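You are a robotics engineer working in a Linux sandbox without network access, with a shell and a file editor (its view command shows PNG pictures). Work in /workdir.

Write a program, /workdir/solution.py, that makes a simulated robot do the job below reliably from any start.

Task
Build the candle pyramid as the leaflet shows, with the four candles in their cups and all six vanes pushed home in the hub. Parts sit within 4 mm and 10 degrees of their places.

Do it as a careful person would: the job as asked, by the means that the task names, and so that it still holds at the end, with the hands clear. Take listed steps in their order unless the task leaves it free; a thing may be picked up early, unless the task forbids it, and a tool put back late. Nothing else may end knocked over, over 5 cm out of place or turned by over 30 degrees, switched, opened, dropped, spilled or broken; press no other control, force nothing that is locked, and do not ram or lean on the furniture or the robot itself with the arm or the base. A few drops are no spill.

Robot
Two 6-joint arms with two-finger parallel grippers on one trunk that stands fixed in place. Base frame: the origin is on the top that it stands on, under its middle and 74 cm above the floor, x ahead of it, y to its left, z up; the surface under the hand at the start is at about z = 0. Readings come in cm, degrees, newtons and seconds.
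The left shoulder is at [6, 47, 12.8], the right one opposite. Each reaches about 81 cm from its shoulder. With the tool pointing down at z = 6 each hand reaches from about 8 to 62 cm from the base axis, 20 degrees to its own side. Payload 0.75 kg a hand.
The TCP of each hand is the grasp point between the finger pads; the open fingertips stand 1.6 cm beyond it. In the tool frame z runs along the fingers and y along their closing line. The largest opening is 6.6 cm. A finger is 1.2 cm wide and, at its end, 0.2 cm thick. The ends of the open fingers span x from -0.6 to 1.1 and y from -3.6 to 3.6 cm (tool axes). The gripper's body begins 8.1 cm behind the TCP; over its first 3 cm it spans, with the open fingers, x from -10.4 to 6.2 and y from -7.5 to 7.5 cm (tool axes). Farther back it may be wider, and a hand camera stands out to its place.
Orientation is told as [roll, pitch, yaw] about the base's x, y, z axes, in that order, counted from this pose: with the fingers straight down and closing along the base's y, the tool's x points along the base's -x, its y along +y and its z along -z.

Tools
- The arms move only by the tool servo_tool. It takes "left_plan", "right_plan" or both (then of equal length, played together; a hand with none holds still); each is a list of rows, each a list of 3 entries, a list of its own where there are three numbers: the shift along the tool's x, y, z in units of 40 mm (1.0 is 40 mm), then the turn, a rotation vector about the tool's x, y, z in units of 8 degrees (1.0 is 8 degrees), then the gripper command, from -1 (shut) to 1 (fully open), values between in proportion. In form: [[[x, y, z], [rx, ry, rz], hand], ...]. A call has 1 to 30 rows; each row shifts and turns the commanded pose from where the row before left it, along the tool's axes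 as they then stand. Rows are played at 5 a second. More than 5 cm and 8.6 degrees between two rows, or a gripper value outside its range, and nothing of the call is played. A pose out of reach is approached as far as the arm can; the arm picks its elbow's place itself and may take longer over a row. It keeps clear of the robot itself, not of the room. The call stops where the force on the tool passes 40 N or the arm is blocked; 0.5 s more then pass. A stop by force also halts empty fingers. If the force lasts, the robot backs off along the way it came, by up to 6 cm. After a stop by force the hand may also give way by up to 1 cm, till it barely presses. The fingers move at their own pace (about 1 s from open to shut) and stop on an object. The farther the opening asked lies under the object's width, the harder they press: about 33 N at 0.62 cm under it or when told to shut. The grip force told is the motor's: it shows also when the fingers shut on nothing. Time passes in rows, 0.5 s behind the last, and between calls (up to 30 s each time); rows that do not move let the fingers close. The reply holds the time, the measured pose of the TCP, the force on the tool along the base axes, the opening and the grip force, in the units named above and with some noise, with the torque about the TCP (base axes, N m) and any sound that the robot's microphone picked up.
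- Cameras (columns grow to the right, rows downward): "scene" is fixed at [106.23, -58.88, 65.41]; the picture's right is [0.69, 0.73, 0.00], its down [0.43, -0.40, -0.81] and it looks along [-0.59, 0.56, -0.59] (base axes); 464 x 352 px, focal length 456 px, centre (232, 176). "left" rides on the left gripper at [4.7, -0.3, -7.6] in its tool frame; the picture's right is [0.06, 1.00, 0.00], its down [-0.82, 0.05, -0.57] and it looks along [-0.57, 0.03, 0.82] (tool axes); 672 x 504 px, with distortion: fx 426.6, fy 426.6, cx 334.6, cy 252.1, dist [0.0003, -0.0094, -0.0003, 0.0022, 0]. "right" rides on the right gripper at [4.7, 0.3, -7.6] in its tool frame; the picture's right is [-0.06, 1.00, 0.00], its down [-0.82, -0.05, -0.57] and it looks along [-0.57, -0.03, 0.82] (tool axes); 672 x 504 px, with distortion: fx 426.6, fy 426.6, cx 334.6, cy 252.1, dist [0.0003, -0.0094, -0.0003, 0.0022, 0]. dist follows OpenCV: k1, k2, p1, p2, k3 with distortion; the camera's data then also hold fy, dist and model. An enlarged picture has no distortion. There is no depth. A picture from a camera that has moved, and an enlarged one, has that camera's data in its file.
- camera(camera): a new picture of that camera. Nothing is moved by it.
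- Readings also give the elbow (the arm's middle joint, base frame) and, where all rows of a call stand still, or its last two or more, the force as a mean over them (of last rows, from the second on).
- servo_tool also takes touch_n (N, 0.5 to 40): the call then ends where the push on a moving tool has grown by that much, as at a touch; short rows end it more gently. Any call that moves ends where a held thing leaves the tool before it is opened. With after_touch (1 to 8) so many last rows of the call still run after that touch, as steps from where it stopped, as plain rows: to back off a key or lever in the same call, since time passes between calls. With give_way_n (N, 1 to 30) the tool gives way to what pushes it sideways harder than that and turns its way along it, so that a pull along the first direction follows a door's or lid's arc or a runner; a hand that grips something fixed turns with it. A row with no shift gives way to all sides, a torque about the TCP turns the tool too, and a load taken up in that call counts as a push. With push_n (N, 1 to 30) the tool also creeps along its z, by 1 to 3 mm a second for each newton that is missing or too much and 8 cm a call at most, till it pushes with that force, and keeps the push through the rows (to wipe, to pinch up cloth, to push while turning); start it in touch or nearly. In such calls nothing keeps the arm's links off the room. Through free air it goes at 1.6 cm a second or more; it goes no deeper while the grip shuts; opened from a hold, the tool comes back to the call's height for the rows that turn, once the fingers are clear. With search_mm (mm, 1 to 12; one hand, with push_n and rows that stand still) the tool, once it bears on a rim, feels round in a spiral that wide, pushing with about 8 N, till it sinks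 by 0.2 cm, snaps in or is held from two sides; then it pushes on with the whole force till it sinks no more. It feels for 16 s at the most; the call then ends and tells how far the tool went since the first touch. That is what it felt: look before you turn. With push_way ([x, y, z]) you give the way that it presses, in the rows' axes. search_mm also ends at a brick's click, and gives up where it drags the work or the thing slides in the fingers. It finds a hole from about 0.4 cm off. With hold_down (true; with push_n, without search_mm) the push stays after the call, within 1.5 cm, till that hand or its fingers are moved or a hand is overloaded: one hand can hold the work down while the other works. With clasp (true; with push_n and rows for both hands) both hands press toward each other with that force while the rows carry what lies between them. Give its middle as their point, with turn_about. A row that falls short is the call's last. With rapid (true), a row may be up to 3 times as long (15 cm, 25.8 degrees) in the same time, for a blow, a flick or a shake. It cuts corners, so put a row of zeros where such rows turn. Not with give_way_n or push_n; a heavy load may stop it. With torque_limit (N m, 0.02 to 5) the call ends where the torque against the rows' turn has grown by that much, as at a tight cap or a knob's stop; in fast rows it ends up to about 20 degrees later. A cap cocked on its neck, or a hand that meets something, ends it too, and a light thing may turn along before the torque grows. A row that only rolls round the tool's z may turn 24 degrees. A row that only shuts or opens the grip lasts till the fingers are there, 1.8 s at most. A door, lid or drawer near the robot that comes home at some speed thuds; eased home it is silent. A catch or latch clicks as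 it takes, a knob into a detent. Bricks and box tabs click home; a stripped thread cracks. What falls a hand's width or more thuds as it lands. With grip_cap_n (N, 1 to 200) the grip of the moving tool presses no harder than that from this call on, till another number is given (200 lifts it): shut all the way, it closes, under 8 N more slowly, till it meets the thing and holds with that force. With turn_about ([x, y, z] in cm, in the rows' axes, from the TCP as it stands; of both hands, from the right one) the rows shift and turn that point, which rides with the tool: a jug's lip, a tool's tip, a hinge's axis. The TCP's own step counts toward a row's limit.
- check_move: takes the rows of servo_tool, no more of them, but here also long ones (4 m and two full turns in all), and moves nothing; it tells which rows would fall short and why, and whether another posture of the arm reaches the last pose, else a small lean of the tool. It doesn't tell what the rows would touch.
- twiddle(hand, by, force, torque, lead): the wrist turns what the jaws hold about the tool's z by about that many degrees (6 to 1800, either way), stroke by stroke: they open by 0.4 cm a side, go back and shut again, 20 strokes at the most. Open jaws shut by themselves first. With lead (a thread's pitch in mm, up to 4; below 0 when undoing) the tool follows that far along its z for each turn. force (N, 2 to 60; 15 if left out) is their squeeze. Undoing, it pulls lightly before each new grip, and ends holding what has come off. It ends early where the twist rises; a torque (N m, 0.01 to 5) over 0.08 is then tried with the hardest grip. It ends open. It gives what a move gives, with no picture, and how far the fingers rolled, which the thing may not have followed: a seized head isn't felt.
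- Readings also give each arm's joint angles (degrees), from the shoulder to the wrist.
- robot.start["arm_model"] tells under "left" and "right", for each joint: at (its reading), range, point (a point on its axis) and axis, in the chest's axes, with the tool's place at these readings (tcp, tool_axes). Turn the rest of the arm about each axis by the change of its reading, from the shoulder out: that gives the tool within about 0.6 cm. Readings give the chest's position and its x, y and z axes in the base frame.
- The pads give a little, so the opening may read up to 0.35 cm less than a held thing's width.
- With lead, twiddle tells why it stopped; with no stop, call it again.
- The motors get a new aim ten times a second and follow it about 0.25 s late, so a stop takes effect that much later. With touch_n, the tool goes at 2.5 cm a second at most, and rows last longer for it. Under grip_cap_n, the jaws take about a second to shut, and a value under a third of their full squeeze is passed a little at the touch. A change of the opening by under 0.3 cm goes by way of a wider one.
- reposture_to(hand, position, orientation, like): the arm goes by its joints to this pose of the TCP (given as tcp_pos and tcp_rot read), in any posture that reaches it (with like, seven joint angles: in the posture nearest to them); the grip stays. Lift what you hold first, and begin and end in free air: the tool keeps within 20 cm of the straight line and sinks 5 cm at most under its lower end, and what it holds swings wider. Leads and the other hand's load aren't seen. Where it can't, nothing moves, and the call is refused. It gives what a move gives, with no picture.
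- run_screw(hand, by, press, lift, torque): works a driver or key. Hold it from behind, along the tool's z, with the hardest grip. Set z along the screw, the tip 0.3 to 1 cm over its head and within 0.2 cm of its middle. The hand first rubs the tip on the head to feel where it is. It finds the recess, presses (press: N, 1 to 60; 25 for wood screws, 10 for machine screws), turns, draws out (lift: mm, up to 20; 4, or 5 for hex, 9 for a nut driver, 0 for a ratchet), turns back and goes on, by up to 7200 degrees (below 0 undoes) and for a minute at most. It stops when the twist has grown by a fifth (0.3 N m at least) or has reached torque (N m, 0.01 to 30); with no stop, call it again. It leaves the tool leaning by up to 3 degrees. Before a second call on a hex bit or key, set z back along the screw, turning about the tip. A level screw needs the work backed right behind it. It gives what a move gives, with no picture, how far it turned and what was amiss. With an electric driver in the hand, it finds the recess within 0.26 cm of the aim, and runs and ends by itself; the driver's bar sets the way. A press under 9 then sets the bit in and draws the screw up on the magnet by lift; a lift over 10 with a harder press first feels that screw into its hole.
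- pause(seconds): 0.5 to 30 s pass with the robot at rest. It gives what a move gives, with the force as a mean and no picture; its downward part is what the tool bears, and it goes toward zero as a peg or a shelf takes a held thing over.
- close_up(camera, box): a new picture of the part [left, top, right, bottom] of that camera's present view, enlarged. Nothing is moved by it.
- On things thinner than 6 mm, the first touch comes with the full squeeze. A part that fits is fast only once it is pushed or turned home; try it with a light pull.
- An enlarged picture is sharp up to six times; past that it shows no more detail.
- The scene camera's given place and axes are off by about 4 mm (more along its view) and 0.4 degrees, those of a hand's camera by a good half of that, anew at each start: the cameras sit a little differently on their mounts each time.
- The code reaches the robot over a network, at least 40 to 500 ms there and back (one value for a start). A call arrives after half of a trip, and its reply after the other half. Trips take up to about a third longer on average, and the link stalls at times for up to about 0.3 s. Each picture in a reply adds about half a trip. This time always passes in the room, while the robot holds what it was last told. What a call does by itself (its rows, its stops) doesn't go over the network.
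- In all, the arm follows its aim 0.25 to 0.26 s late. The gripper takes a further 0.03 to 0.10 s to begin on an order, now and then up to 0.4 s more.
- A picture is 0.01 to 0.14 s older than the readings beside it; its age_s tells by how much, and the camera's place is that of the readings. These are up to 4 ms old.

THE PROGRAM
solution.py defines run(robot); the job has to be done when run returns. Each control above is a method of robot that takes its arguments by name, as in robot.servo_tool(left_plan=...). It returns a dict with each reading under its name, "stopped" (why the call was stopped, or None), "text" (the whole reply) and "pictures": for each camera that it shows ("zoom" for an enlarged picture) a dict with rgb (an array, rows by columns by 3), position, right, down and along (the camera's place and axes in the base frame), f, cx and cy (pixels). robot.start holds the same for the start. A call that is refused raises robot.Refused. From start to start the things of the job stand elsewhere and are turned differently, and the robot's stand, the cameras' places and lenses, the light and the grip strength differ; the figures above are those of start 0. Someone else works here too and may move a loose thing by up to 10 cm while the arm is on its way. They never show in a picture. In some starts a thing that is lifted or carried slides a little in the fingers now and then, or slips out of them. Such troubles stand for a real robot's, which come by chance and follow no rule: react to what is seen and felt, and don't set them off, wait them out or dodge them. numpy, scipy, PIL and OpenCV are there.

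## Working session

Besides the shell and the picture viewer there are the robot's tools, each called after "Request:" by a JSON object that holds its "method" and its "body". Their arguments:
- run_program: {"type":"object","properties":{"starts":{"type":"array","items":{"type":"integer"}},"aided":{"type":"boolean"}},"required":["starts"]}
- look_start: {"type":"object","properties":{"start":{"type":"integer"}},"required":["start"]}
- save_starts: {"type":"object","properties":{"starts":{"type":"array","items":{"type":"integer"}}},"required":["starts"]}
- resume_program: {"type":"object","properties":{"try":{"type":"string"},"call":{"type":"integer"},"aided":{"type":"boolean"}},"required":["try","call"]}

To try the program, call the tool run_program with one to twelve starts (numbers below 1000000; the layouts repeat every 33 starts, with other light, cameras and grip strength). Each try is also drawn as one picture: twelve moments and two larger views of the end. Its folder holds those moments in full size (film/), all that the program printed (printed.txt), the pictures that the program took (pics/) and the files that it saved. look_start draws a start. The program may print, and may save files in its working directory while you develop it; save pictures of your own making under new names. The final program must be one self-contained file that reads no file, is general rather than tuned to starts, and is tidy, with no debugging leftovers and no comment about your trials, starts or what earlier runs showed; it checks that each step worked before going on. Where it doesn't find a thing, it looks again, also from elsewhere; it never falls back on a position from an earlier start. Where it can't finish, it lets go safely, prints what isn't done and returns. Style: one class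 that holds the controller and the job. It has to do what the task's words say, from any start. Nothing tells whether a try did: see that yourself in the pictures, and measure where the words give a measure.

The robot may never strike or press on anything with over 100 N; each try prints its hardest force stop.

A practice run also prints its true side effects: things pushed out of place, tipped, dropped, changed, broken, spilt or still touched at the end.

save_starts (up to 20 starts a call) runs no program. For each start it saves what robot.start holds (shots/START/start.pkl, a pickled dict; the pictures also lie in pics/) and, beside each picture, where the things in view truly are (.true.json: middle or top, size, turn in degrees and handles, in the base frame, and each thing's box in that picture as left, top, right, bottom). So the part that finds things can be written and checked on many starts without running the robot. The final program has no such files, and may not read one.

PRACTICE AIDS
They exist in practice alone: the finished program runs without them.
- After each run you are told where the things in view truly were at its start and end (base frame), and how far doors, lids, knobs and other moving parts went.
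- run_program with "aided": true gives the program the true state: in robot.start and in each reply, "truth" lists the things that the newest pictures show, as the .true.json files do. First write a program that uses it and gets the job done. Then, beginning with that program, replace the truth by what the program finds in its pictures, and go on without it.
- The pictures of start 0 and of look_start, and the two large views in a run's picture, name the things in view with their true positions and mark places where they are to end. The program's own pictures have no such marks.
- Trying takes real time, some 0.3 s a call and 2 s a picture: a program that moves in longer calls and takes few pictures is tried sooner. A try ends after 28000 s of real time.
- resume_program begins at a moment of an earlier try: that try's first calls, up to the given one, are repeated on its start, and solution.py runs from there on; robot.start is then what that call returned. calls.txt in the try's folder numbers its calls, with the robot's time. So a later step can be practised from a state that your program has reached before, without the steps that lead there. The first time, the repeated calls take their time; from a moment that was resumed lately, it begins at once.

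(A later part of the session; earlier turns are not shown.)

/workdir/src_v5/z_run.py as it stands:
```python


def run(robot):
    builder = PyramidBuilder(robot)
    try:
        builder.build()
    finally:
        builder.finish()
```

Request:
{"method": "run_program", "body": {"starts": [128,228,189,170,72,106,109,77,82,84,120,88], "aided": true}}

```text
start 128: the program ran to its end; ended at 873 s after 692 calls; force stops 0; side effects: none; picture: runs/037_start128/film.png
truly, at the start (base frame, cm): pyramid foot middle [48.1, 5.9, 2.9], turned 89.0 degrees; tree turntable middle [61.7, -12.8, 3.8], turned -7.0 degrees; turned post middle [52.8, -25.6, 2.2], turned 43.0 degrees; turned post middle [57.8, -25.7, 2.2], turned 43.0 degrees; pyramid yoke middle [61.6, 5.8, 2.0], turned 89.0 degrees; brass shaft middle [46.9, -21.1, 2.6], turned 179.0 degrees; small beeswax candle middle [39.8, -30.0, 4.3], turned 89.0 degrees; small beeswax candle middle [39.8, -25.2, 4.3], turned 89.0 degrees; small beeswax candle middle [39.9, -20.4, 4.3], turned 89.0 degrees; small beeswax candle middle [39.9, -15.6, 4.3], turned 89.0 degrees; vane hub middle [46.6, -38.3, 3.0], turned -120.0 degrees; pyramid vane middle [44.5, 19.5, 2.1], turned 89.0 degrees; pyramid vane middle [44.5, 25.7, 2.1], turned 89.0 degrees; pyramid vane middle [44.6, 31.9, 2.1], turned 89.0 degrees; pyramid vane middle [44.7, 38.1, 2.1], turned 89.0 degrees; pyramid vane middle [58.5, 25.5, 2.1], turned 89.0 degrees
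truly, at the end (base frame, cm): pyramid foot middle [48.1, 5.9, 2.9], turned 89.0 degrees; tree turntable middle [48.1, 5.9, 5.4], turned 90.0 degrees; turned post middle [48.2, 12.2, 10.0], turned 89.0 degrees; turned post middle [48.1, -0.2, 10.0], turned 90.0 degrees; pyramid yoke middle [48.2, 6.0, 16.1], turned 89.0 degrees; brass shaft middle [48.2, 6.0, 11.5], turned -5.0 degrees; small beeswax candle middle [43.4, 1.3, 5.9], turned -74.0 degrees; small beeswax candle middle [52.8, 10.6, 5.9], turned 80.0 degrees; small beeswax candle middle [52.7, 1.2, 5.9], turned -118.0 degrees; small beeswax candle middle [43.5, 10.6, 5.9], turned -175.0 degrees; vane hub middle [48.4, 6.1, 20.6], turned -29.0 degrees; pyramid vane middle [53.6, 3.1, 21.2], turned -120.0 degrees; pyramid vane middle [48.4, 0.1, 21.3], turned -179.0 degrees; pyramid vane middle [43.2, 9.1, 21.3], turned 61.0 degrees; pyramid vane middle [43.2, 3.0, 21.4], turned 122.0 degrees; pyramid vane middle [53.6, 9.1, 21.1], turned -60.0 degrees
The pyramid is built.

start 228: the program ran to its end; ended at 1164 s after 895 calls; force stops 0; side effects: none; picture: runs/037_start228/film.png
truly, at the start (base frame, cm): pyramid foot middle [48.4, 5.1, 2.9], turned 90.0 degrees; tree turntable middle [62.4, -10.8, 3.8], turned -164.0 degrees; turned post middle [53.3, -26.4, 2.2], turned 39.0 degrees; turned post middle [58.3, -26.4, 2.2], turned 39.0 degrees; pyramid yoke middle [69.1, 7.6, 1.5], turned 95.0 degrees; brass shaft middle [47.4, -21.9, 2.6], turned 180.0 degrees; small beeswax candle middle [40.3, -30.9, 4.3], turned 90.0 degrees; small beeswax candle middle [40.3, -26.1, 4.3], turned 90.0 degrees; small beeswax candle middle [40.3, -21.3, 4.3], turned 90.0 degrees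; small beeswax candle middle [40.3, -16.5, 4.3], turned 90.0 degrees; vane hub middle [31.8, -30.4, 3.0], turned -101.0 degrees; pyramid vane middle [44.7, 18.6, 2.1], turned 90.0 degrees; pyramid vane middle [44.7, 24.8, 2.1], turned 90.0 degrees; pyramid vane middle [44.7, 31.0, 2.1], turned 90.0 degrees; pyramid vane middle [44.8, 37.2, 2.1], turned 90.0 degrees; pyramid vane middle [58.7, 24.8, 2.1], turned 90.0 degrees
truly, at the end (base frame, cm): pyramid foot middle [48.5, 5.1, 2.9], turned 89.0 degrees; tree turntable middle [48.5, 5.1, 5.4], turned -92.0 degrees; turned post middle [48.4, -1.1, 10.0], turned 90.0 degrees; turned post middle [48.5, 11.3, 10.0], turned 89.0 degrees; pyramid yoke middle [48.5, 5.2, 16.1], turned 90.0 degrees; brass shaft middle [48.4, 5.1, 11.5], turned 46.0 degrees; small beeswax candle middle [43.7, 0.5, 5.9], turned -64.0 degrees; small beeswax candle middle [53.1, 0.4, 5.9], turned -115.0 degrees; small beeswax candle middle [53.2, 9.7, 5.9], turned 77.0 degrees; small beeswax candle middle [43.9, 9.9, 5.9], turned -13.0 degrees; vane hub middle [48.4, 5.2, 20.6], turned -22.0 degrees; pyramid vane middle [49.2, -0.8, 21.3], turned -172.0 degrees; pyramid vane middle [53.2, 8.8, 21.2], turned -52.0 degrees; pyramid vane middle [42.9, 7.5, 21.2], turned 68.0 degrees; pyramid vane middle [43.8, 1.4, 21.4], turned 131.0 degrees; pyramid vane middle [54.0, 2.8, 21.3], turned -112.0 degrees
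The pyramid is built.

start 189: the program ran to its end; ended at 1199 s after 829 calls; force stops 0; side effects: none; picture: runs/037_start189/film.png
truly, at the start (base frame, cm): pyramid foot middle [57.2, 4.1, 2.9], turned -3.0 degrees; tree turntable middle [59.1, -11.9, 3.8], turned 89.0 degrees; turned post middle [53.4, -27.4, 2.2], turned 162.0 degrees; turned post middle [58.4, -27.4, 2.2], turned 162.0 degrees; pyramid yoke middle [70.8, 12.8, 0.6], turned 89.0 degrees; brass shaft middle [47.5, -22.8, 2.6], turned 179.0 degrees; small beeswax candle middle [40.3, -31.7, 4.3], turned 89.0 degrees; small beeswax candle middle [40.4, -26.9, 4.3], turned 89.0 degrees; small beeswax candle middle [40.4, -22.1, 4.3], turned 89.0 degrees; small beeswax candle middle [40.5, -17.3, 4.3], turned 89.0 degrees; vane hub middle [66.1, -22.0, 4.4], turned -115.0 degrees; pyramid vane middle [45.2, 17.8, 2.1], turned 89.0 degrees; pyramid vane middle [45.2, 24.0, 2.1], turned 89.0 degrees; pyramid vane middle [45.3, 30.2, 2.1], turned 89.0 degrees; pyramid vane middle [45.4, 36.4, 2.1], turned 89.0 degrees; pyramid vane middle [59.2, 23.8, 2.1], turned 89.0 degrees
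truly, at the end (base frame, cm): pyramid foot middle [57.2, 4.1, 2.9], turned -3.0 degrees; tree turntable middle [57.2, 4.1, 5.4], turned 176.0 degrees; turned post middle [63.4, 3.8, 10.0], turned 67.0 degrees; turned post middle [51.0, 4.5, 10.0], turned 86.0 degrees; pyramid yoke middle [57.3, 4.2, 16.1], turned -3.0 degrees; brass shaft middle [57.3, 4.2, 11.5], turned 57.0 degrees; small beeswax candle middle [52.3, -0.3, 5.9], turned -136.0 degrees; small beeswax candle middle [52.8, 9.0, 5.9], turned 127.0 degrees; small beeswax candle middle [62.1, 8.5, 5.9], turned 121.0 degrees; small beeswax candle middle [61.6, -0.8, 5.9], turned 6.0 degrees; vane hub middle [57.4, 4.2, 20.6], turned -69.0 degrees; pyramid vane middle [53.6, -0.4, 21.4], turned 141.0 degrees; pyramid vane middle [59.5, -1.5, 21.3], turned -159.0 degrees; pyramid vane middle [61.3, 8.8, 21.1], turned -40.0 degrees; pyramid vane middle [55.4, 9.9, 21.2], turned 20.0 degrees; pyramid vane middle [51.5, 5.3, 21.3], turned 81.0 degrees
The pyramid is built.

start 170: the program ran to its end; ended at 1196 s after 768 calls; force stops 0; side effects: none; picture: runs/037_start170/film.png
truly, at the start (base frame, cm): pyramid foot middle [49.0, 5.0, 2.9], turned 90.0 degrees; tree turntable middle [66.9, -13.7, 3.8], turned -178.0 degrees; turned post middle [54.0, -26.5, 2.2], turned 31.0 degrees; turned post middle [59.0, -26.5, 2.2], turned 31.0 degrees; pyramid yoke middle [69.6, 21.7, 1.5], turned 85.0 degrees; brass shaft middle [48.0, -22.0, 2.6], turned 180.0 degrees; small beeswax candle middle [41.0, -31.0, 4.3], turned 90.0 degrees; small beeswax candle middle [41.0, -26.2, 4.3], turned 90.0 degrees; small beeswax candle middle [41.0, -21.4, 4.3], turned 90.0 degrees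; small beeswax candle middle [41.0, -16.6, 4.3], turned 90.0 degrees; vane hub middle [41.5, -9.5, 4.4], turned 90.0 degrees; pyramid vane middle [45.2, 18.5, 2.1], turned 90.0 degrees; pyramid vane middle [45.2, 24.7, 2.1], turned 90.0 degrees; pyramid vane middle [45.2, 30.9, 2.1], turned 90.0 degrees; pyramid vane middle [45.2, 37.1, 2.1], turned 90.0 degrees; pyramid vane middle [59.2, 24.7, 2.1], turned 90.0 degrees
truly, at the end (base frame, cm): pyramid foot middle [49.0, 5.0, 2.9], turned 90.0 degrees; tree turntable middle [49.0, 5.0, 5.4], turned -89.0 degrees; turned post middle [49.0, 11.2, 10.0], turned 91.0 degrees; turned post middle [49.0, -1.2, 10.0], turned 91.0 degrees; pyramid yoke middle [49.0, 5.1, 16.1], turned 90.0 degrees; brass shaft middle [49.0, 5.0, 11.5], turned 45.0 degrees; small beeswax candle middle [44.3, 0.3, 5.9], turned -76.0 degrees; small beeswax candle middle [53.7, 0.4, 5.9], turned -111.0 degrees; small beeswax candle middle [53.6, 9.6, 5.9], turned 87.0 degrees; small beeswax candle middle [44.3, 9.7, 5.9], turned -16.0 degrees; vane hub middle [49.0, 5.1, 20.6], turned 163.0 degrees; pyramid vane middle [44.6, 1.0, 21.4], turned 135.0 degrees; pyramid vane middle [54.7, 3.2, 21.2], turned -108.0 degrees; pyramid vane middle [53.5, 9.1, 21.2], turned -48.0 degrees; pyramid vane middle [43.3, 7.0, 21.3], turned 72.0 degrees; pyramid vane middle [50.2, -0.8, 21.3], turned -167.0 degrees
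The pyramid is built.

start 72: the program ran to its end; ended at 1398 s after 884 calls; force stops 0; side effects: none; picture: runs/037_start72/film.png
truly, at the start (base frame, cm): pyramid foot middle [49.5, 4.5, 2.9], turned 91.0 degrees; tree turntable middle [67.2, -30.2, 3.8], turned 79.0 degrees; turned post middle [55.0, -26.9, 2.2], turned 40.0 degrees; turned post middle [60.0, -26.8, 2.2], turned 40.0 degrees; pyramid yoke middle [63.4, -8.5, 2.0], turned -109.0 degrees; brass shaft middle [49.0, -22.5, 2.6], turned -179.0 degrees; small beeswax candle middle [42.1, -31.6, 4.3], turned 91.0 degrees; small beeswax candle middle [42.0, -26.8, 4.3], turned 91.0 degrees; small beeswax candle middle [41.9, -22.0, 4.3], turned 91.0 degrees; small beeswax candle middle [41.9, -17.2, 4.3], turned 91.0 degrees; vane hub middle [42.3, -10.1, 4.4], turned 91.0 degrees; pyramid vane middle [45.5, 17.9, 2.1], turned 91.0 degrees; pyramid vane middle [45.4, 24.1, 2.1], turned 91.0 degrees; pyramid vane middle [45.3, 30.3, 2.1], turned 91.0 degrees; pyramid vane middle [45.2, 36.5, 2.1], turned 91.0 degrees; pyramid vane middle [59.4, 24.4, 2.1], turned 91.0 degrees
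truly, at the end (base frame, cm): pyramid foot middle [49.5, 4.5, 2.9], turned 91.0 degrees; tree turntable middle [49.5, 4.5, 5.4], turned 93.0 degrees; turned post middle [49.6, -1.6, 10.0], turned 92.0 degrees; turned post middle [49.5, 10.8, 10.0], turned 91.0 degrees; pyramid yoke middle [49.6, 4.6, 16.1], turned -89.0 degrees; brass shaft middle [49.6, 4.5, 11.5], turned 0.0 degrees; small beeswax candle middle [54.2, 0.0, 5.9], turned 69.0 degrees; small beeswax candle middle [54.2, 9.2, 5.9], turned 96.0 degrees; small beeswax candle middle [44.9, -0.2, 5.9], turned 62.0 degrees; small beeswax candle middle [44.8, 9.2, 5.9], turned 167.0 degrees; vane hub middle [49.7, 4.6, 20.6], turned -90.0 degrees; pyramid vane middle [44.6, 7.7, 21.3], turned 60.0 degrees; pyramid vane middle [54.9, 1.4, 21.2], turned -121.0 degrees; pyramid vane middle [44.5, 1.6, 21.4], turned 121.0 degrees; pyramid vane middle [49.8, 10.6, 21.2], turned -1.0 degrees; pyramid vane middle [49.6, -1.5, 21.3], turned 180.0 degrees
The pyramid is built.

start 106: the program ran to its end; ended at 1275 s after 807 calls; force stops 0; side effects: none; picture: runs/037_start106/film.png
truly, at the start (base frame, cm): pyramid foot middle [47.7, 1.7, 2.9], turned 90.0 degrees; tree turntable middle [63.9, -16.7, 3.8], turned -167.0 degrees; turned post middle [52.6, -29.9, 2.2], turned 40.0 degrees; turned post middle [57.6, -29.9, 2.2], turned 40.0 degrees; pyramid yoke middle [64.2, -2.7, 2.0], turned 133.0 degrees; brass shaft middle [46.7, -25.3, 2.6], turned 180.0 degrees; small beeswax candle middle [39.6, -34.3, 4.3], turned 90.0 degrees; small beeswax candle middle [39.6, -29.5, 4.3], turned 90.0 degrees; small beeswax candle middle [39.6, -24.7, 4.3], turned 90.0 degrees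; small beeswax candle middle [39.7, -19.9, 4.3], turned 90.0 degrees; vane hub middle [43.8, -11.5, 4.4], turned 86.0 degrees; pyramid vane middle [44.0, 15.2, 2.1], turned 90.0 degrees; pyramid vane middle [44.0, 21.4, 2.1], turned 90.0 degrees; pyramid vane middle [44.0, 27.6, 2.1], turned 90.0 degrees; pyramid vane middle [44.0, 33.8, 2.1], turned 90.0 degrees; pyramid vane middle [58.0, 21.3, 2.1], turned 90.0 degrees
truly, at the end (base frame, cm): pyramid foot middle [47.7, 1.6, 2.9], turned 90.0 degrees; tree turntable middle [47.7, 1.6, 5.4], turned -91.0 degrees; turned post middle [47.8, 7.8, 10.0], turned 90.0 degrees; turned post middle [47.7, -4.6, 10.0], turned 90.0 degrees; pyramid yoke middle [47.8, 1.6, 16.1], turned 89.0 degrees; brass shaft middle [47.7, 1.6, 11.5], turned 51.0 degrees; small beeswax candle middle [43.1, -3.0, 5.9], turned -141.0 degrees; small beeswax candle middle [52.4, -3.0, 5.9], turned -103.0 degrees; small beeswax candle middle [43.1, 6.4, 5.9], turned -161.0 degrees; small beeswax candle middle [52.4, 6.3, 5.9], turned 100.0 degrees; vane hub middle [47.7, 1.5, 20.6], turned -174.0 degrees; pyramid vane middle [51.2, -3.5, 21.2], turned -145.0 degrees; pyramid vane middle [50.2, 6.9, 21.3], turned -24.0 degrees; pyramid vane middle [41.7, 0.9, 21.2], turned 96.0 degrees; pyramid vane middle [44.2, 6.3, 21.4], turned 38.0 degrees; pyramid vane middle [53.7, 2.0, 21.2], turned -84.0 degrees
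The pyramid is built.

start 109: the program ran to its end; ended at 1099 s after 836 calls; force stops 0; side effects: none; picture: runs/037_start109/film.png
truly, at the start (base frame, cm): pyramid foot middle [49.2, 5.9, 2.9], turned 89.0 degrees; tree turntable middle [55.4, -11.5, 3.8], turned 141.0 degrees; turned post middle [53.6, -25.7, 2.2], turned 22.0 degrees; turned post middle [58.6, -25.8, 2.2], turned 22.0 degrees; pyramid yoke middle [65.9, 5.7, 2.0], turned 47.0 degrees; brass shaft middle [47.7, -21.1, 2.6], turned 179.0 degrees; small beeswax candle middle [40.5, -30.0, 4.3], turned 89.0 degrees; small beeswax candle middle [40.6, -25.2, 4.3], turned 89.0 degrees; small beeswax candle middle [40.7, -20.4, 4.3], turned 89.0 degrees; small beeswax candle middle [40.7, -15.6, 4.3], turned 89.0 degrees; vane hub middle [41.4, -8.5, 4.4], turned 89.0 degrees; pyramid vane middle [45.6, 19.5, 2.1], turned 89.0 degrees; pyramid vane middle [45.7, 25.7, 2.1], turned 89.0 degrees; pyramid vane middle [45.8, 31.9, 2.1], turned 89.0 degrees; pyramid vane middle [46.0, 38.1, 2.1], turned 89.0 degrees; pyramid vane middle [59.7, 25.4, 2.1], turned 89.0 degrees
truly, at the end (base frame, cm): pyramid foot middle [49.2, 5.9, 2.9], turned 89.0 degrees; tree turntable middle [49.2, 5.9, 5.4], turned -94.0 degrees; turned post middle [49.0, -0.3, 10.0], turned -2.0 degrees; turned post middle [49.3, 12.1, 10.0], turned 87.0 degrees; pyramid yoke middle [49.2, 5.8, 16.1], turned 89.0 degrees; brass shaft middle [49.2, 5.8, 11.5], turned 73.0 degrees; small beeswax candle middle [44.4, 1.3, 5.9], turned -145.0 degrees; small beeswax candle middle [53.7, 1.2, 5.9], turned -119.0 degrees; small beeswax candle middle [44.6, 10.7, 5.9], turned -162.0 degrees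; small beeswax candle middle [54.0, 10.5, 5.9], turned 84.0 degrees; vane hub middle [49.2, 5.7, 20.6], turned -163.0 degrees; pyramid vane middle [53.6, 1.6, 21.2], turned -133.0 degrees; pyramid vane middle [50.7, 11.6, 21.3], turned -13.0 degrees; pyramid vane middle [43.4, 4.1, 21.3], turned 107.0 degrees; pyramid vane middle [44.8, 9.8, 21.4], turned 50.0 degrees; pyramid vane middle [55.0, 7.3, 21.2], turned -74.0 degrees
The pyramid is built.

start 77: the program ran to its end; ended at 1235 s after 866 calls; force stops 0; side effects: none; picture: runs/037_start77/film.png
truly, at the start (base frame, cm): pyramid foot middle [49.7, 3.0, 2.9], turned 92.0 degrees; tree turntable middle [65.5, -13.8, 3.8], turned 4.0 degrees; turned post middle [55.6, -28.4, 2.2], turned 33.0 degrees; turned post middle [60.6, -28.2, 2.2], turned 33.0 degrees; pyramid yoke middle [67.3, 6.0, 2.0], turned 100.0 degrees; brass shaft middle [49.6, -24.1, 2.6], turned -178.0 degrees; small beeswax candle middle [42.8, -33.3, 4.3], turned 92.0 degrees; small beeswax candle middle [42.6, -28.5, 4.3], turned 92.0 degrees; small beeswax candle middle [42.5, -23.7, 4.3], turned 92.0 degrees; small beeswax candle middle [42.4, -18.9, 4.3], turned 92.0 degrees; vane hub middle [42.7, -11.8, 4.4], turned 92.0 degrees; pyramid vane middle [45.5, 16.3, 2.1], turned 92.0 degrees; pyramid vane middle [45.4, 22.5, 2.1], turned 92.0 degrees; pyramid vane middle [45.2, 28.7, 2.1], turned 92.0 degrees; pyramid vane middle [45.0, 34.9, 2.1], turned 92.0 degrees; pyramid vane middle [59.4, 22.9, 2.1], turned 92.0 degrees
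truly, at the end (base frame, cm): pyramid foot middle [49.7, 3.0, 2.9], turned 92.0 degrees; tree turntable middle [49.7, 3.0, 5.4], turned 92.0 degrees; turned post middle [49.9, -3.2, 10.0], turned 91.0 degrees; turned post middle [49.6, 9.2, 10.0], turned 90.0 degrees; pyramid yoke middle [49.8, 3.1, 16.1], turned 92.0 degrees; brass shaft middle [49.8, 3.0, 11.5], turned 45.0 degrees; small beeswax candle middle [54.3, 7.8, 5.9], turned 110.0 degrees; small beeswax candle middle [54.6, -1.5, 5.9], turned 60.0 degrees; small beeswax candle middle [45.3, -1.8, 5.9], turned 62.0 degrees; small beeswax candle middle [45.0, 7.6, 5.9], turned 166.0 degrees; vane hub middle [49.8, 3.2, 20.6], turned -33.0 degrees; pyramid vane middle [54.8, -0.2, 21.3], turned -123.0 degrees; pyramid vane middle [49.4, -2.8, 21.3], turned 177.0 degrees; pyramid vane middle [55.2, 5.8, 21.2], turned -64.0 degrees; pyramid vane middle [44.4, 0.6, 21.3], turned 117.0 degrees; pyramid vane middle [50.2, 9.2, 21.1], turned -4.0 degrees
The pyramid is built.

start 82: the program ran to its end; ended at 853 s after 685 calls; force stops 0; side effects: none; picture: runs/037_start82/film.png
truly, at the start (base frame, cm): pyramid foot middle [46.7, 6.9, 2.9], turned -10.0 degrees; tree turntable middle [64.9, -8.8, 3.8], turned 103.0 degrees; turned post middle [53.5, -25.0, 2.2], turned 17.0 degrees; turned post middle [58.5, -25.1, 2.2], turned 17.0 degrees; pyramid yoke middle [60.6, 15.0, 2.0], turned -81.0 degrees; brass shaft middle [47.6, -20.4, 2.6], turned 179.0 degrees; small beeswax candle middle [40.4, -29.3, 4.3], turned 89.0 degrees; small beeswax candle middle [40.5, -24.5, 4.3], turned 89.0 degrees; small beeswax candle middle [40.6, -19.7, 4.3], turned 89.0 degrees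; small beeswax candle middle [40.6, -14.9, 4.3], turned 89.0 degrees; vane hub middle [41.3, -7.8, 4.4], turned 89.0 degrees; pyramid vane middle [45.4, 20.2, 2.1], turned 89.0 degrees; pyramid vane middle [45.5, 26.4, 2.1], turned 89.0 degrees; pyramid vane middle [45.6, 32.6, 2.1], turned 89.0 degrees; pyramid vane middle [45.7, 38.7, 2.1], turned 89.0 degrees; pyramid vane middle [59.5, 26.1, 2.1], turned 89.0 degrees
truly, at the end (base frame, cm): pyramid foot middle [46.7, 6.9, 2.9], turned -10.0 degrees; tree turntable middle [46.7, 6.9, 5.4], turned 170.0 degrees; turned post middle [40.6, 7.9, 10.0], turned 81.0 degrees; turned post middle [52.8, 5.9, 10.0], turned 82.0 degrees; pyramid yoke middle [46.8, 6.8, 16.1], turned -10.0 degrees; brass shaft middle [46.7, 6.8, 11.5], turned 117.0 degrees; small beeswax candle middle [41.4, 3.1, 5.9], turned 110.0 degrees; small beeswax candle middle [50.6, 1.6, 5.9], turned -132.0 degrees; small beeswax candle middle [42.9, 12.3, 5.9], turned -1.0 degrees; small beeswax candle middle [52.1, 10.7, 5.9], turned 59.0 degrees; vane hub middle [46.9, 6.7, 20.6], turned -86.0 degrees; pyramid vane middle [51.9, 10.0, 21.2], turned -56.0 degrees; pyramid vane middle [46.6, 12.7, 21.3], turned 4.0 degrees; pyramid vane middle [41.9, 3.4, 21.3], turned 124.0 degrees; pyramid vane middle [41.5, 9.4, 21.4], turned 66.0 degrees; pyramid vane middle [52.3, 4.1, 21.2], turned -115.0 degrees
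The pyramid is built.

start 84: the program ran to its end; ended at 1078 s after 792 calls; force stops 0; side effects: none; picture: runs/037_start84/film.png
truly, at the start (base frame, cm): pyramid foot middle [47.9, -5.6, 2.9], turned 89.0 degrees; tree turntable middle [65.8, -28.7, 3.8], turned -93.0 degrees; turned post middle [52.4, -37.2, 2.2], turned 69.0 degrees; turned post middle [57.4, -37.3, 2.2], turned 69.0 degrees; pyramid yoke middle [64.7, -0.1, 2.0], turned 96.0 degrees; brass shaft middle [46.5, -32.6, 2.6], turned 179.0 degrees; small beeswax candle middle [39.3, -41.5, 4.3], turned 89.0 degrees; small beeswax candle middle [39.4, -36.7, 4.3], turned 89.0 degrees; small beeswax candle middle [39.5, -31.9, 4.3], turned 89.0 degrees; small beeswax candle middle [39.6, -27.1, 4.3], turned 89.0 degrees; vane hub middle [29.7, -36.2, 3.0], turned -66.0 degrees; pyramid vane middle [44.3, 7.9, 2.1], turned 89.0 degrees; pyramid vane middle [44.4, 14.1, 2.1], turned 89.0 degrees; pyramid vane middle [44.5, 20.3, 2.1], turned 89.0 degrees; pyramid vane middle [44.6, 26.5, 2.1], turned 89.0 degrees; pyramid vane middle [58.4, 13.9, 2.1], turned 89.0 degrees
truly, at the end (base frame, cm): pyramid foot middle [47.9, -5.6, 2.9], turned 89.0 degrees; tree turntable middle [47.9, -5.6, 5.4], turned -92.0 degrees; turned post middle [48.0, 0.6, 10.0], turned 89.0 degrees; turned post middle [47.8, -11.8, 10.0], turned 89.0 degrees; pyramid yoke middle [48.0, -5.6, 16.1], turned 89.0 degrees; brass shaft middle [48.0, -5.6, 11.5], turned 89.0 degrees; small beeswax candle middle [43.1, -10.2, 5.9], turned -79.0 degrees; small beeswax candle middle [52.4, -10.4, 5.9], turned -64.0 degrees; small beeswax candle middle [43.3, -0.8, 5.9], turned -74.0 degrees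; small beeswax candle middle [52.6, -1.1, 5.9], turned 146.0 degrees; vane hub middle [48.1, -5.7, 20.6], turned -7.0 degrees; pyramid vane middle [45.9, -0.1, 21.3], turned 23.0 degrees; pyramid vane middle [54.1, -6.5, 21.1], turned -98.0 degrees; pyramid vane middle [51.9, -0.9, 21.2], turned -38.0 degrees; pyramid vane middle [42.2, -4.8, 21.4], turned 84.0 degrees; pyramid vane middle [50.4, -11.3, 21.2], turned -158.0 degrees
The pyramid is built.

start 120: the program ran to its end; ended at 1200 s after 705 calls; force stops 0; side effects: none; picture: runs/037_start120/film.png
truly, at the start (base frame, cm): pyramid foot middle [48.3, 4.4, 2.9], turned 90.0 degrees; tree turntable middle [64.0, -5.2, 3.8], turned 17.0 degrees; turned post middle [53.6, -27.1, 2.2], turned 27.0 degrees; turned post middle [58.6, -27.0, 2.2], turned 27.0 degrees; pyramid yoke middle [62.6, 11.5, 2.0], turned 65.0 degrees; brass shaft middle [47.6, -22.6, 2.6], turned -180.0 degrees; small beeswax candle middle [40.6, -31.7, 4.3], turned 90.0 degrees; small beeswax candle middle [40.6, -26.9, 4.3], turned 90.0 degrees; small beeswax candle middle [40.5, -22.1, 4.3], turned 90.0 degrees; small beeswax candle middle [40.5, -17.3, 4.3], turned 90.0 degrees; vane hub middle [41.0, -10.2, 4.4], turned 90.0 degrees; pyramid vane middle [44.4, 17.9, 2.1], turned 90.0 degrees; pyramid vane middle [44.4, 24.1, 2.1], turned 90.0 degrees; pyramid vane middle [44.3, 30.3, 2.1], turned 90.0 degrees; pyramid vane middle [44.3, 36.5, 2.1], turned 90.0 degrees; pyramid vane middle [58.4, 24.2, 2.1], turned 90.0 degrees
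truly, at the end (base frame, cm): pyramid foot middle [48.3, 4.4, 2.9], turned 91.0 degrees; tree turntable middle [48.3, 4.4, 5.4], turned 90.0 degrees; turned post middle [48.4, -1.8, 10.0], turned 90.0 degrees; turned post middle [48.3, 10.6, 10.0], turned 90.0 degrees; pyramid yoke middle [48.3, 4.5, 16.1], turned 90.0 degrees; brass shaft middle [48.3, 4.4, 11.5], turned 57.0 degrees; small beeswax candle middle [43.7, -0.3, 5.9], turned 62.0 degrees; small beeswax candle middle [53.1, -0.2, 5.9], turned -103.0 degrees; small beeswax candle middle [53.0, 9.1, 5.9], turned 86.0 degrees; small beeswax candle middle [43.6, 9.0, 5.9], turned -17.0 degrees; vane hub middle [48.4, 4.5, 20.6], turned -78.0 degrees; pyramid vane middle [42.6, 6.5, 21.2], turned 72.0 degrees; pyramid vane middle [54.1, 2.6, 21.2], turned -108.0 degrees; pyramid vane middle [52.9, 8.5, 21.2], turned -48.0 degrees; pyramid vane middle [47.2, 10.5, 21.2], turned 12.0 degrees; pyramid vane middle [49.5, -1.4, 21.3], turned -168.0 degrees
The pyramid is built.

start 88: the program ran to its end; ended at 1073 s after 734 calls; force stops 0; side effects: none; picture: runs/037_start88/film.png
truly, at the start (base frame, cm): pyramid foot middle [44.1, 7.1, 2.9], turned 7.0 degrees; tree turntable middle [59.4, -8.9, 3.8], turned 91.0 degrees; turned post middle [54.1, -24.5, 2.2], turned 14.0 degrees; turned post middle [59.1, -24.4, 2.2], turned 14.0 degrees; pyramid yoke middle [63.6, 4.2, 2.0], turned 80.0 degrees; brass shaft middle [48.1, -20.1, 2.6], turned -179.0 degrees; small beeswax candle middle [41.2, -29.2, 4.3], turned 91.0 degrees; small beeswax candle middle [41.1, -24.4, 4.3], turned 91.0 degrees; small beeswax candle middle [41.1, -19.6, 4.3], turned 91.0 degrees;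 small beeswax candle middle [41.0, -14.8, 4.3], turned 91.0 degrees; vane hub middle [44.7, -38.2, 3.0], turned -153.0 degrees; pyramid vane middle [44.8, 20.4, 2.1], turned 91.0 degrees; pyramid vane middle [44.7, 26.6, 2.1], turned 91.0 degrees; pyramid vane middle [44.6, 32.8, 2.1], turned 91.0 degrees; pyramid vane middle [44.6, 39.0, 2.1], turned 91.0 degrees; pyramid vane middle [58.7, 26.8, 2.1], turned 91.0 degrees
truly, at the end (base frame, cm): pyramid foot middle [44.1, 7.1, 2.9], turned 7.0 degrees; tree turntable middle [44.2, 7.1, 5.4], turned -173.0 degrees; turned post middle [38.0, 6.3, 10.0], turned 97.0 degrees; turned post middle [50.3, 7.8, 10.0], turned 97.0 degrees; pyramid yoke middle [44.2, 7.1, 16.1], turned -173.0 degrees; brass shaft middle [44.2, 7.1, 11.5], turned 118.0 degrees; small beeswax candle middle [38.9, 11.1, 5.9], turned -18.0 degrees; small beeswax candle middle [49.4, 3.1, 5.9], turned -107.0 degrees; small beeswax candle middle [40.1, 1.9, 5.9], turned 152.0 degrees; small beeswax candle middle [48.2, 12.2, 5.9], turned -180.0 degrees; vane hub middle [44.4, 7.1, 20.6], turned -159.0 degrees; pyramid vane middle [50.0, 9.2, 21.2], turned -70.0 degrees; pyramid vane middle [49.0, 3.2, 21.2], turned -130.0 degrees; pyramid vane middle [43.6, 1.1, 21.4], turned 175.0 degrees; pyramid vane middle [39.7, 10.8, 21.4], turned 54.0 degrees; pyramid vane middle [45.4, 13.0, 21.3], turned -9.0 degrees
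The pyramid is built.
```

```bash
cd /workdir; cp -r src src_v6; ls; ls runs | tail -30; grep -h "TROUBLE\|LOST\|CRASH\|TEXT" runs/037_*/log.txt | cut -c1-220 | head -60; df -h /workdir | tail -1
```

```text
__pycache__
build.sh
exp
final.sh
m.png
m2.png
m_scene.png
mont.py
pics
resume.txt
runs
shots
solution.py
src
src_v1
src_v2
src_v3
src_v4
src_v5
src_v6
start0
tr.py
035_start160
035_start75
035_start78
035_start80
035_start93
035_start98
036_start102
036_start133
036_start134
036_start140
036_start152
036_start158
036_start195
036_start70
036_start79
036_start83
036_start95
036_start99
037_start106
037_start109
037_start120
037_start128
037_start170
037_start189
037_start228
037_start72
037_start77
037_start82
037_start84
037_start88
[121 196s] TEXT servo_tool stopped in row 9 (left hand): the held thing left the tool; the commanded pose is now the measured one stopped in row 9 (left hand): the held thing left the tool; the commanded pose is now the 
[121 196s] LOST yoke [61.55 -2.41 16.7 ]
[123 198s] TROUBLE the yoke slipped out of the fingers
[82 122s] LOST post [ 53.79 -25.7    2.21]
[82 122s] TROUBLE the post is not where it was
[644 845s] TROUBLE the vane does not go in
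[562 949s] LOST vane [58.25 30.44  2.11]
[562 949s] TROUBLE the vane is not where it was
[28 51s] TEXT servo_tool stopped in row 4 (left hand): the held thing left the tool; the commanded pose is now the measured one stopped in row 4 (left hand): the held thing left the tool; the commanded pose is now the me
[28 51s] LOST yoke [69.66 21.5   2.64]
[30 54s] TROUBLE the yoke slipped out of the fingers
[34 58s] TROUBLE the fingers did not get a good hold of the yoke
[507 768s] LOST vane [59.49 23.68  2.11]
[507 768s] TROUBLE the vane is not where it was
[29 51s] TROUBLE the fingers did not get a good hold of the yoke
[118 176s] TROUBLE the fingers did not get a good hold of the post
[138 199s] LOST post [ 53.54 -26.44   2.18]
[491 795s] TROUBLE the vane does not go in
[637 1000s] LOST vane [45.34 30.32  2.1 ]
[637 1000s] TROUBLE the vane is not where it was
[27 52s] LOST turntable [ 65.96 -13.84   3.8 ]
[27 52s] TROUBLE the turntable is not where it was
[54 63s] LOST post [ 53.6  -24.74   2.18]
[54 63s] TROUBLE the post is not where it was
[89 117s] LOST post [ 57.61 -37.18   2.2 ]
[89 117s] TROUBLE the post is not where it was
/dev/vda        252G   12G   70G  14% /
```

```bash
cd /workdir; cat final.sh; cat build.sh; wc -l src/*
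```

```text
#!/bin/bash
# final.sh : the tidy build, into $1 (default solution.py)
cd /workdir; out=${1:-solution.py}
cat src/[a-y]_*.py src/z_run.py | grep -v 'LOG(\|LOG_STEP(' > $out; python3 -m py_compile $out && python3 exp/lint.py $out
#!/bin/bash
# build.sh RUNFILE : dev build
cd /workdir; (echo "import os; os.environ['OPENBLAS_NUM_THREADS']='1'"; cat src/[a-y]_*.py exp/dev.py $1) > solution.py; python3 -m py_compile solution.py && echo built
   245 src/a_geom.py
    88 src/a_kin.py
   329 src/a_parts.py
   194 src/b_view.py
   214 src/c_fit.py
   170 src/d_state.py
   295 src/e_look.py
   220 src/f_plan.py
   158 src/g_move.py
   142 src/h_find.py
   289 src/i_hand.py
   284 src/j_job.py
     8 src/z_run.py
  2636 total
```

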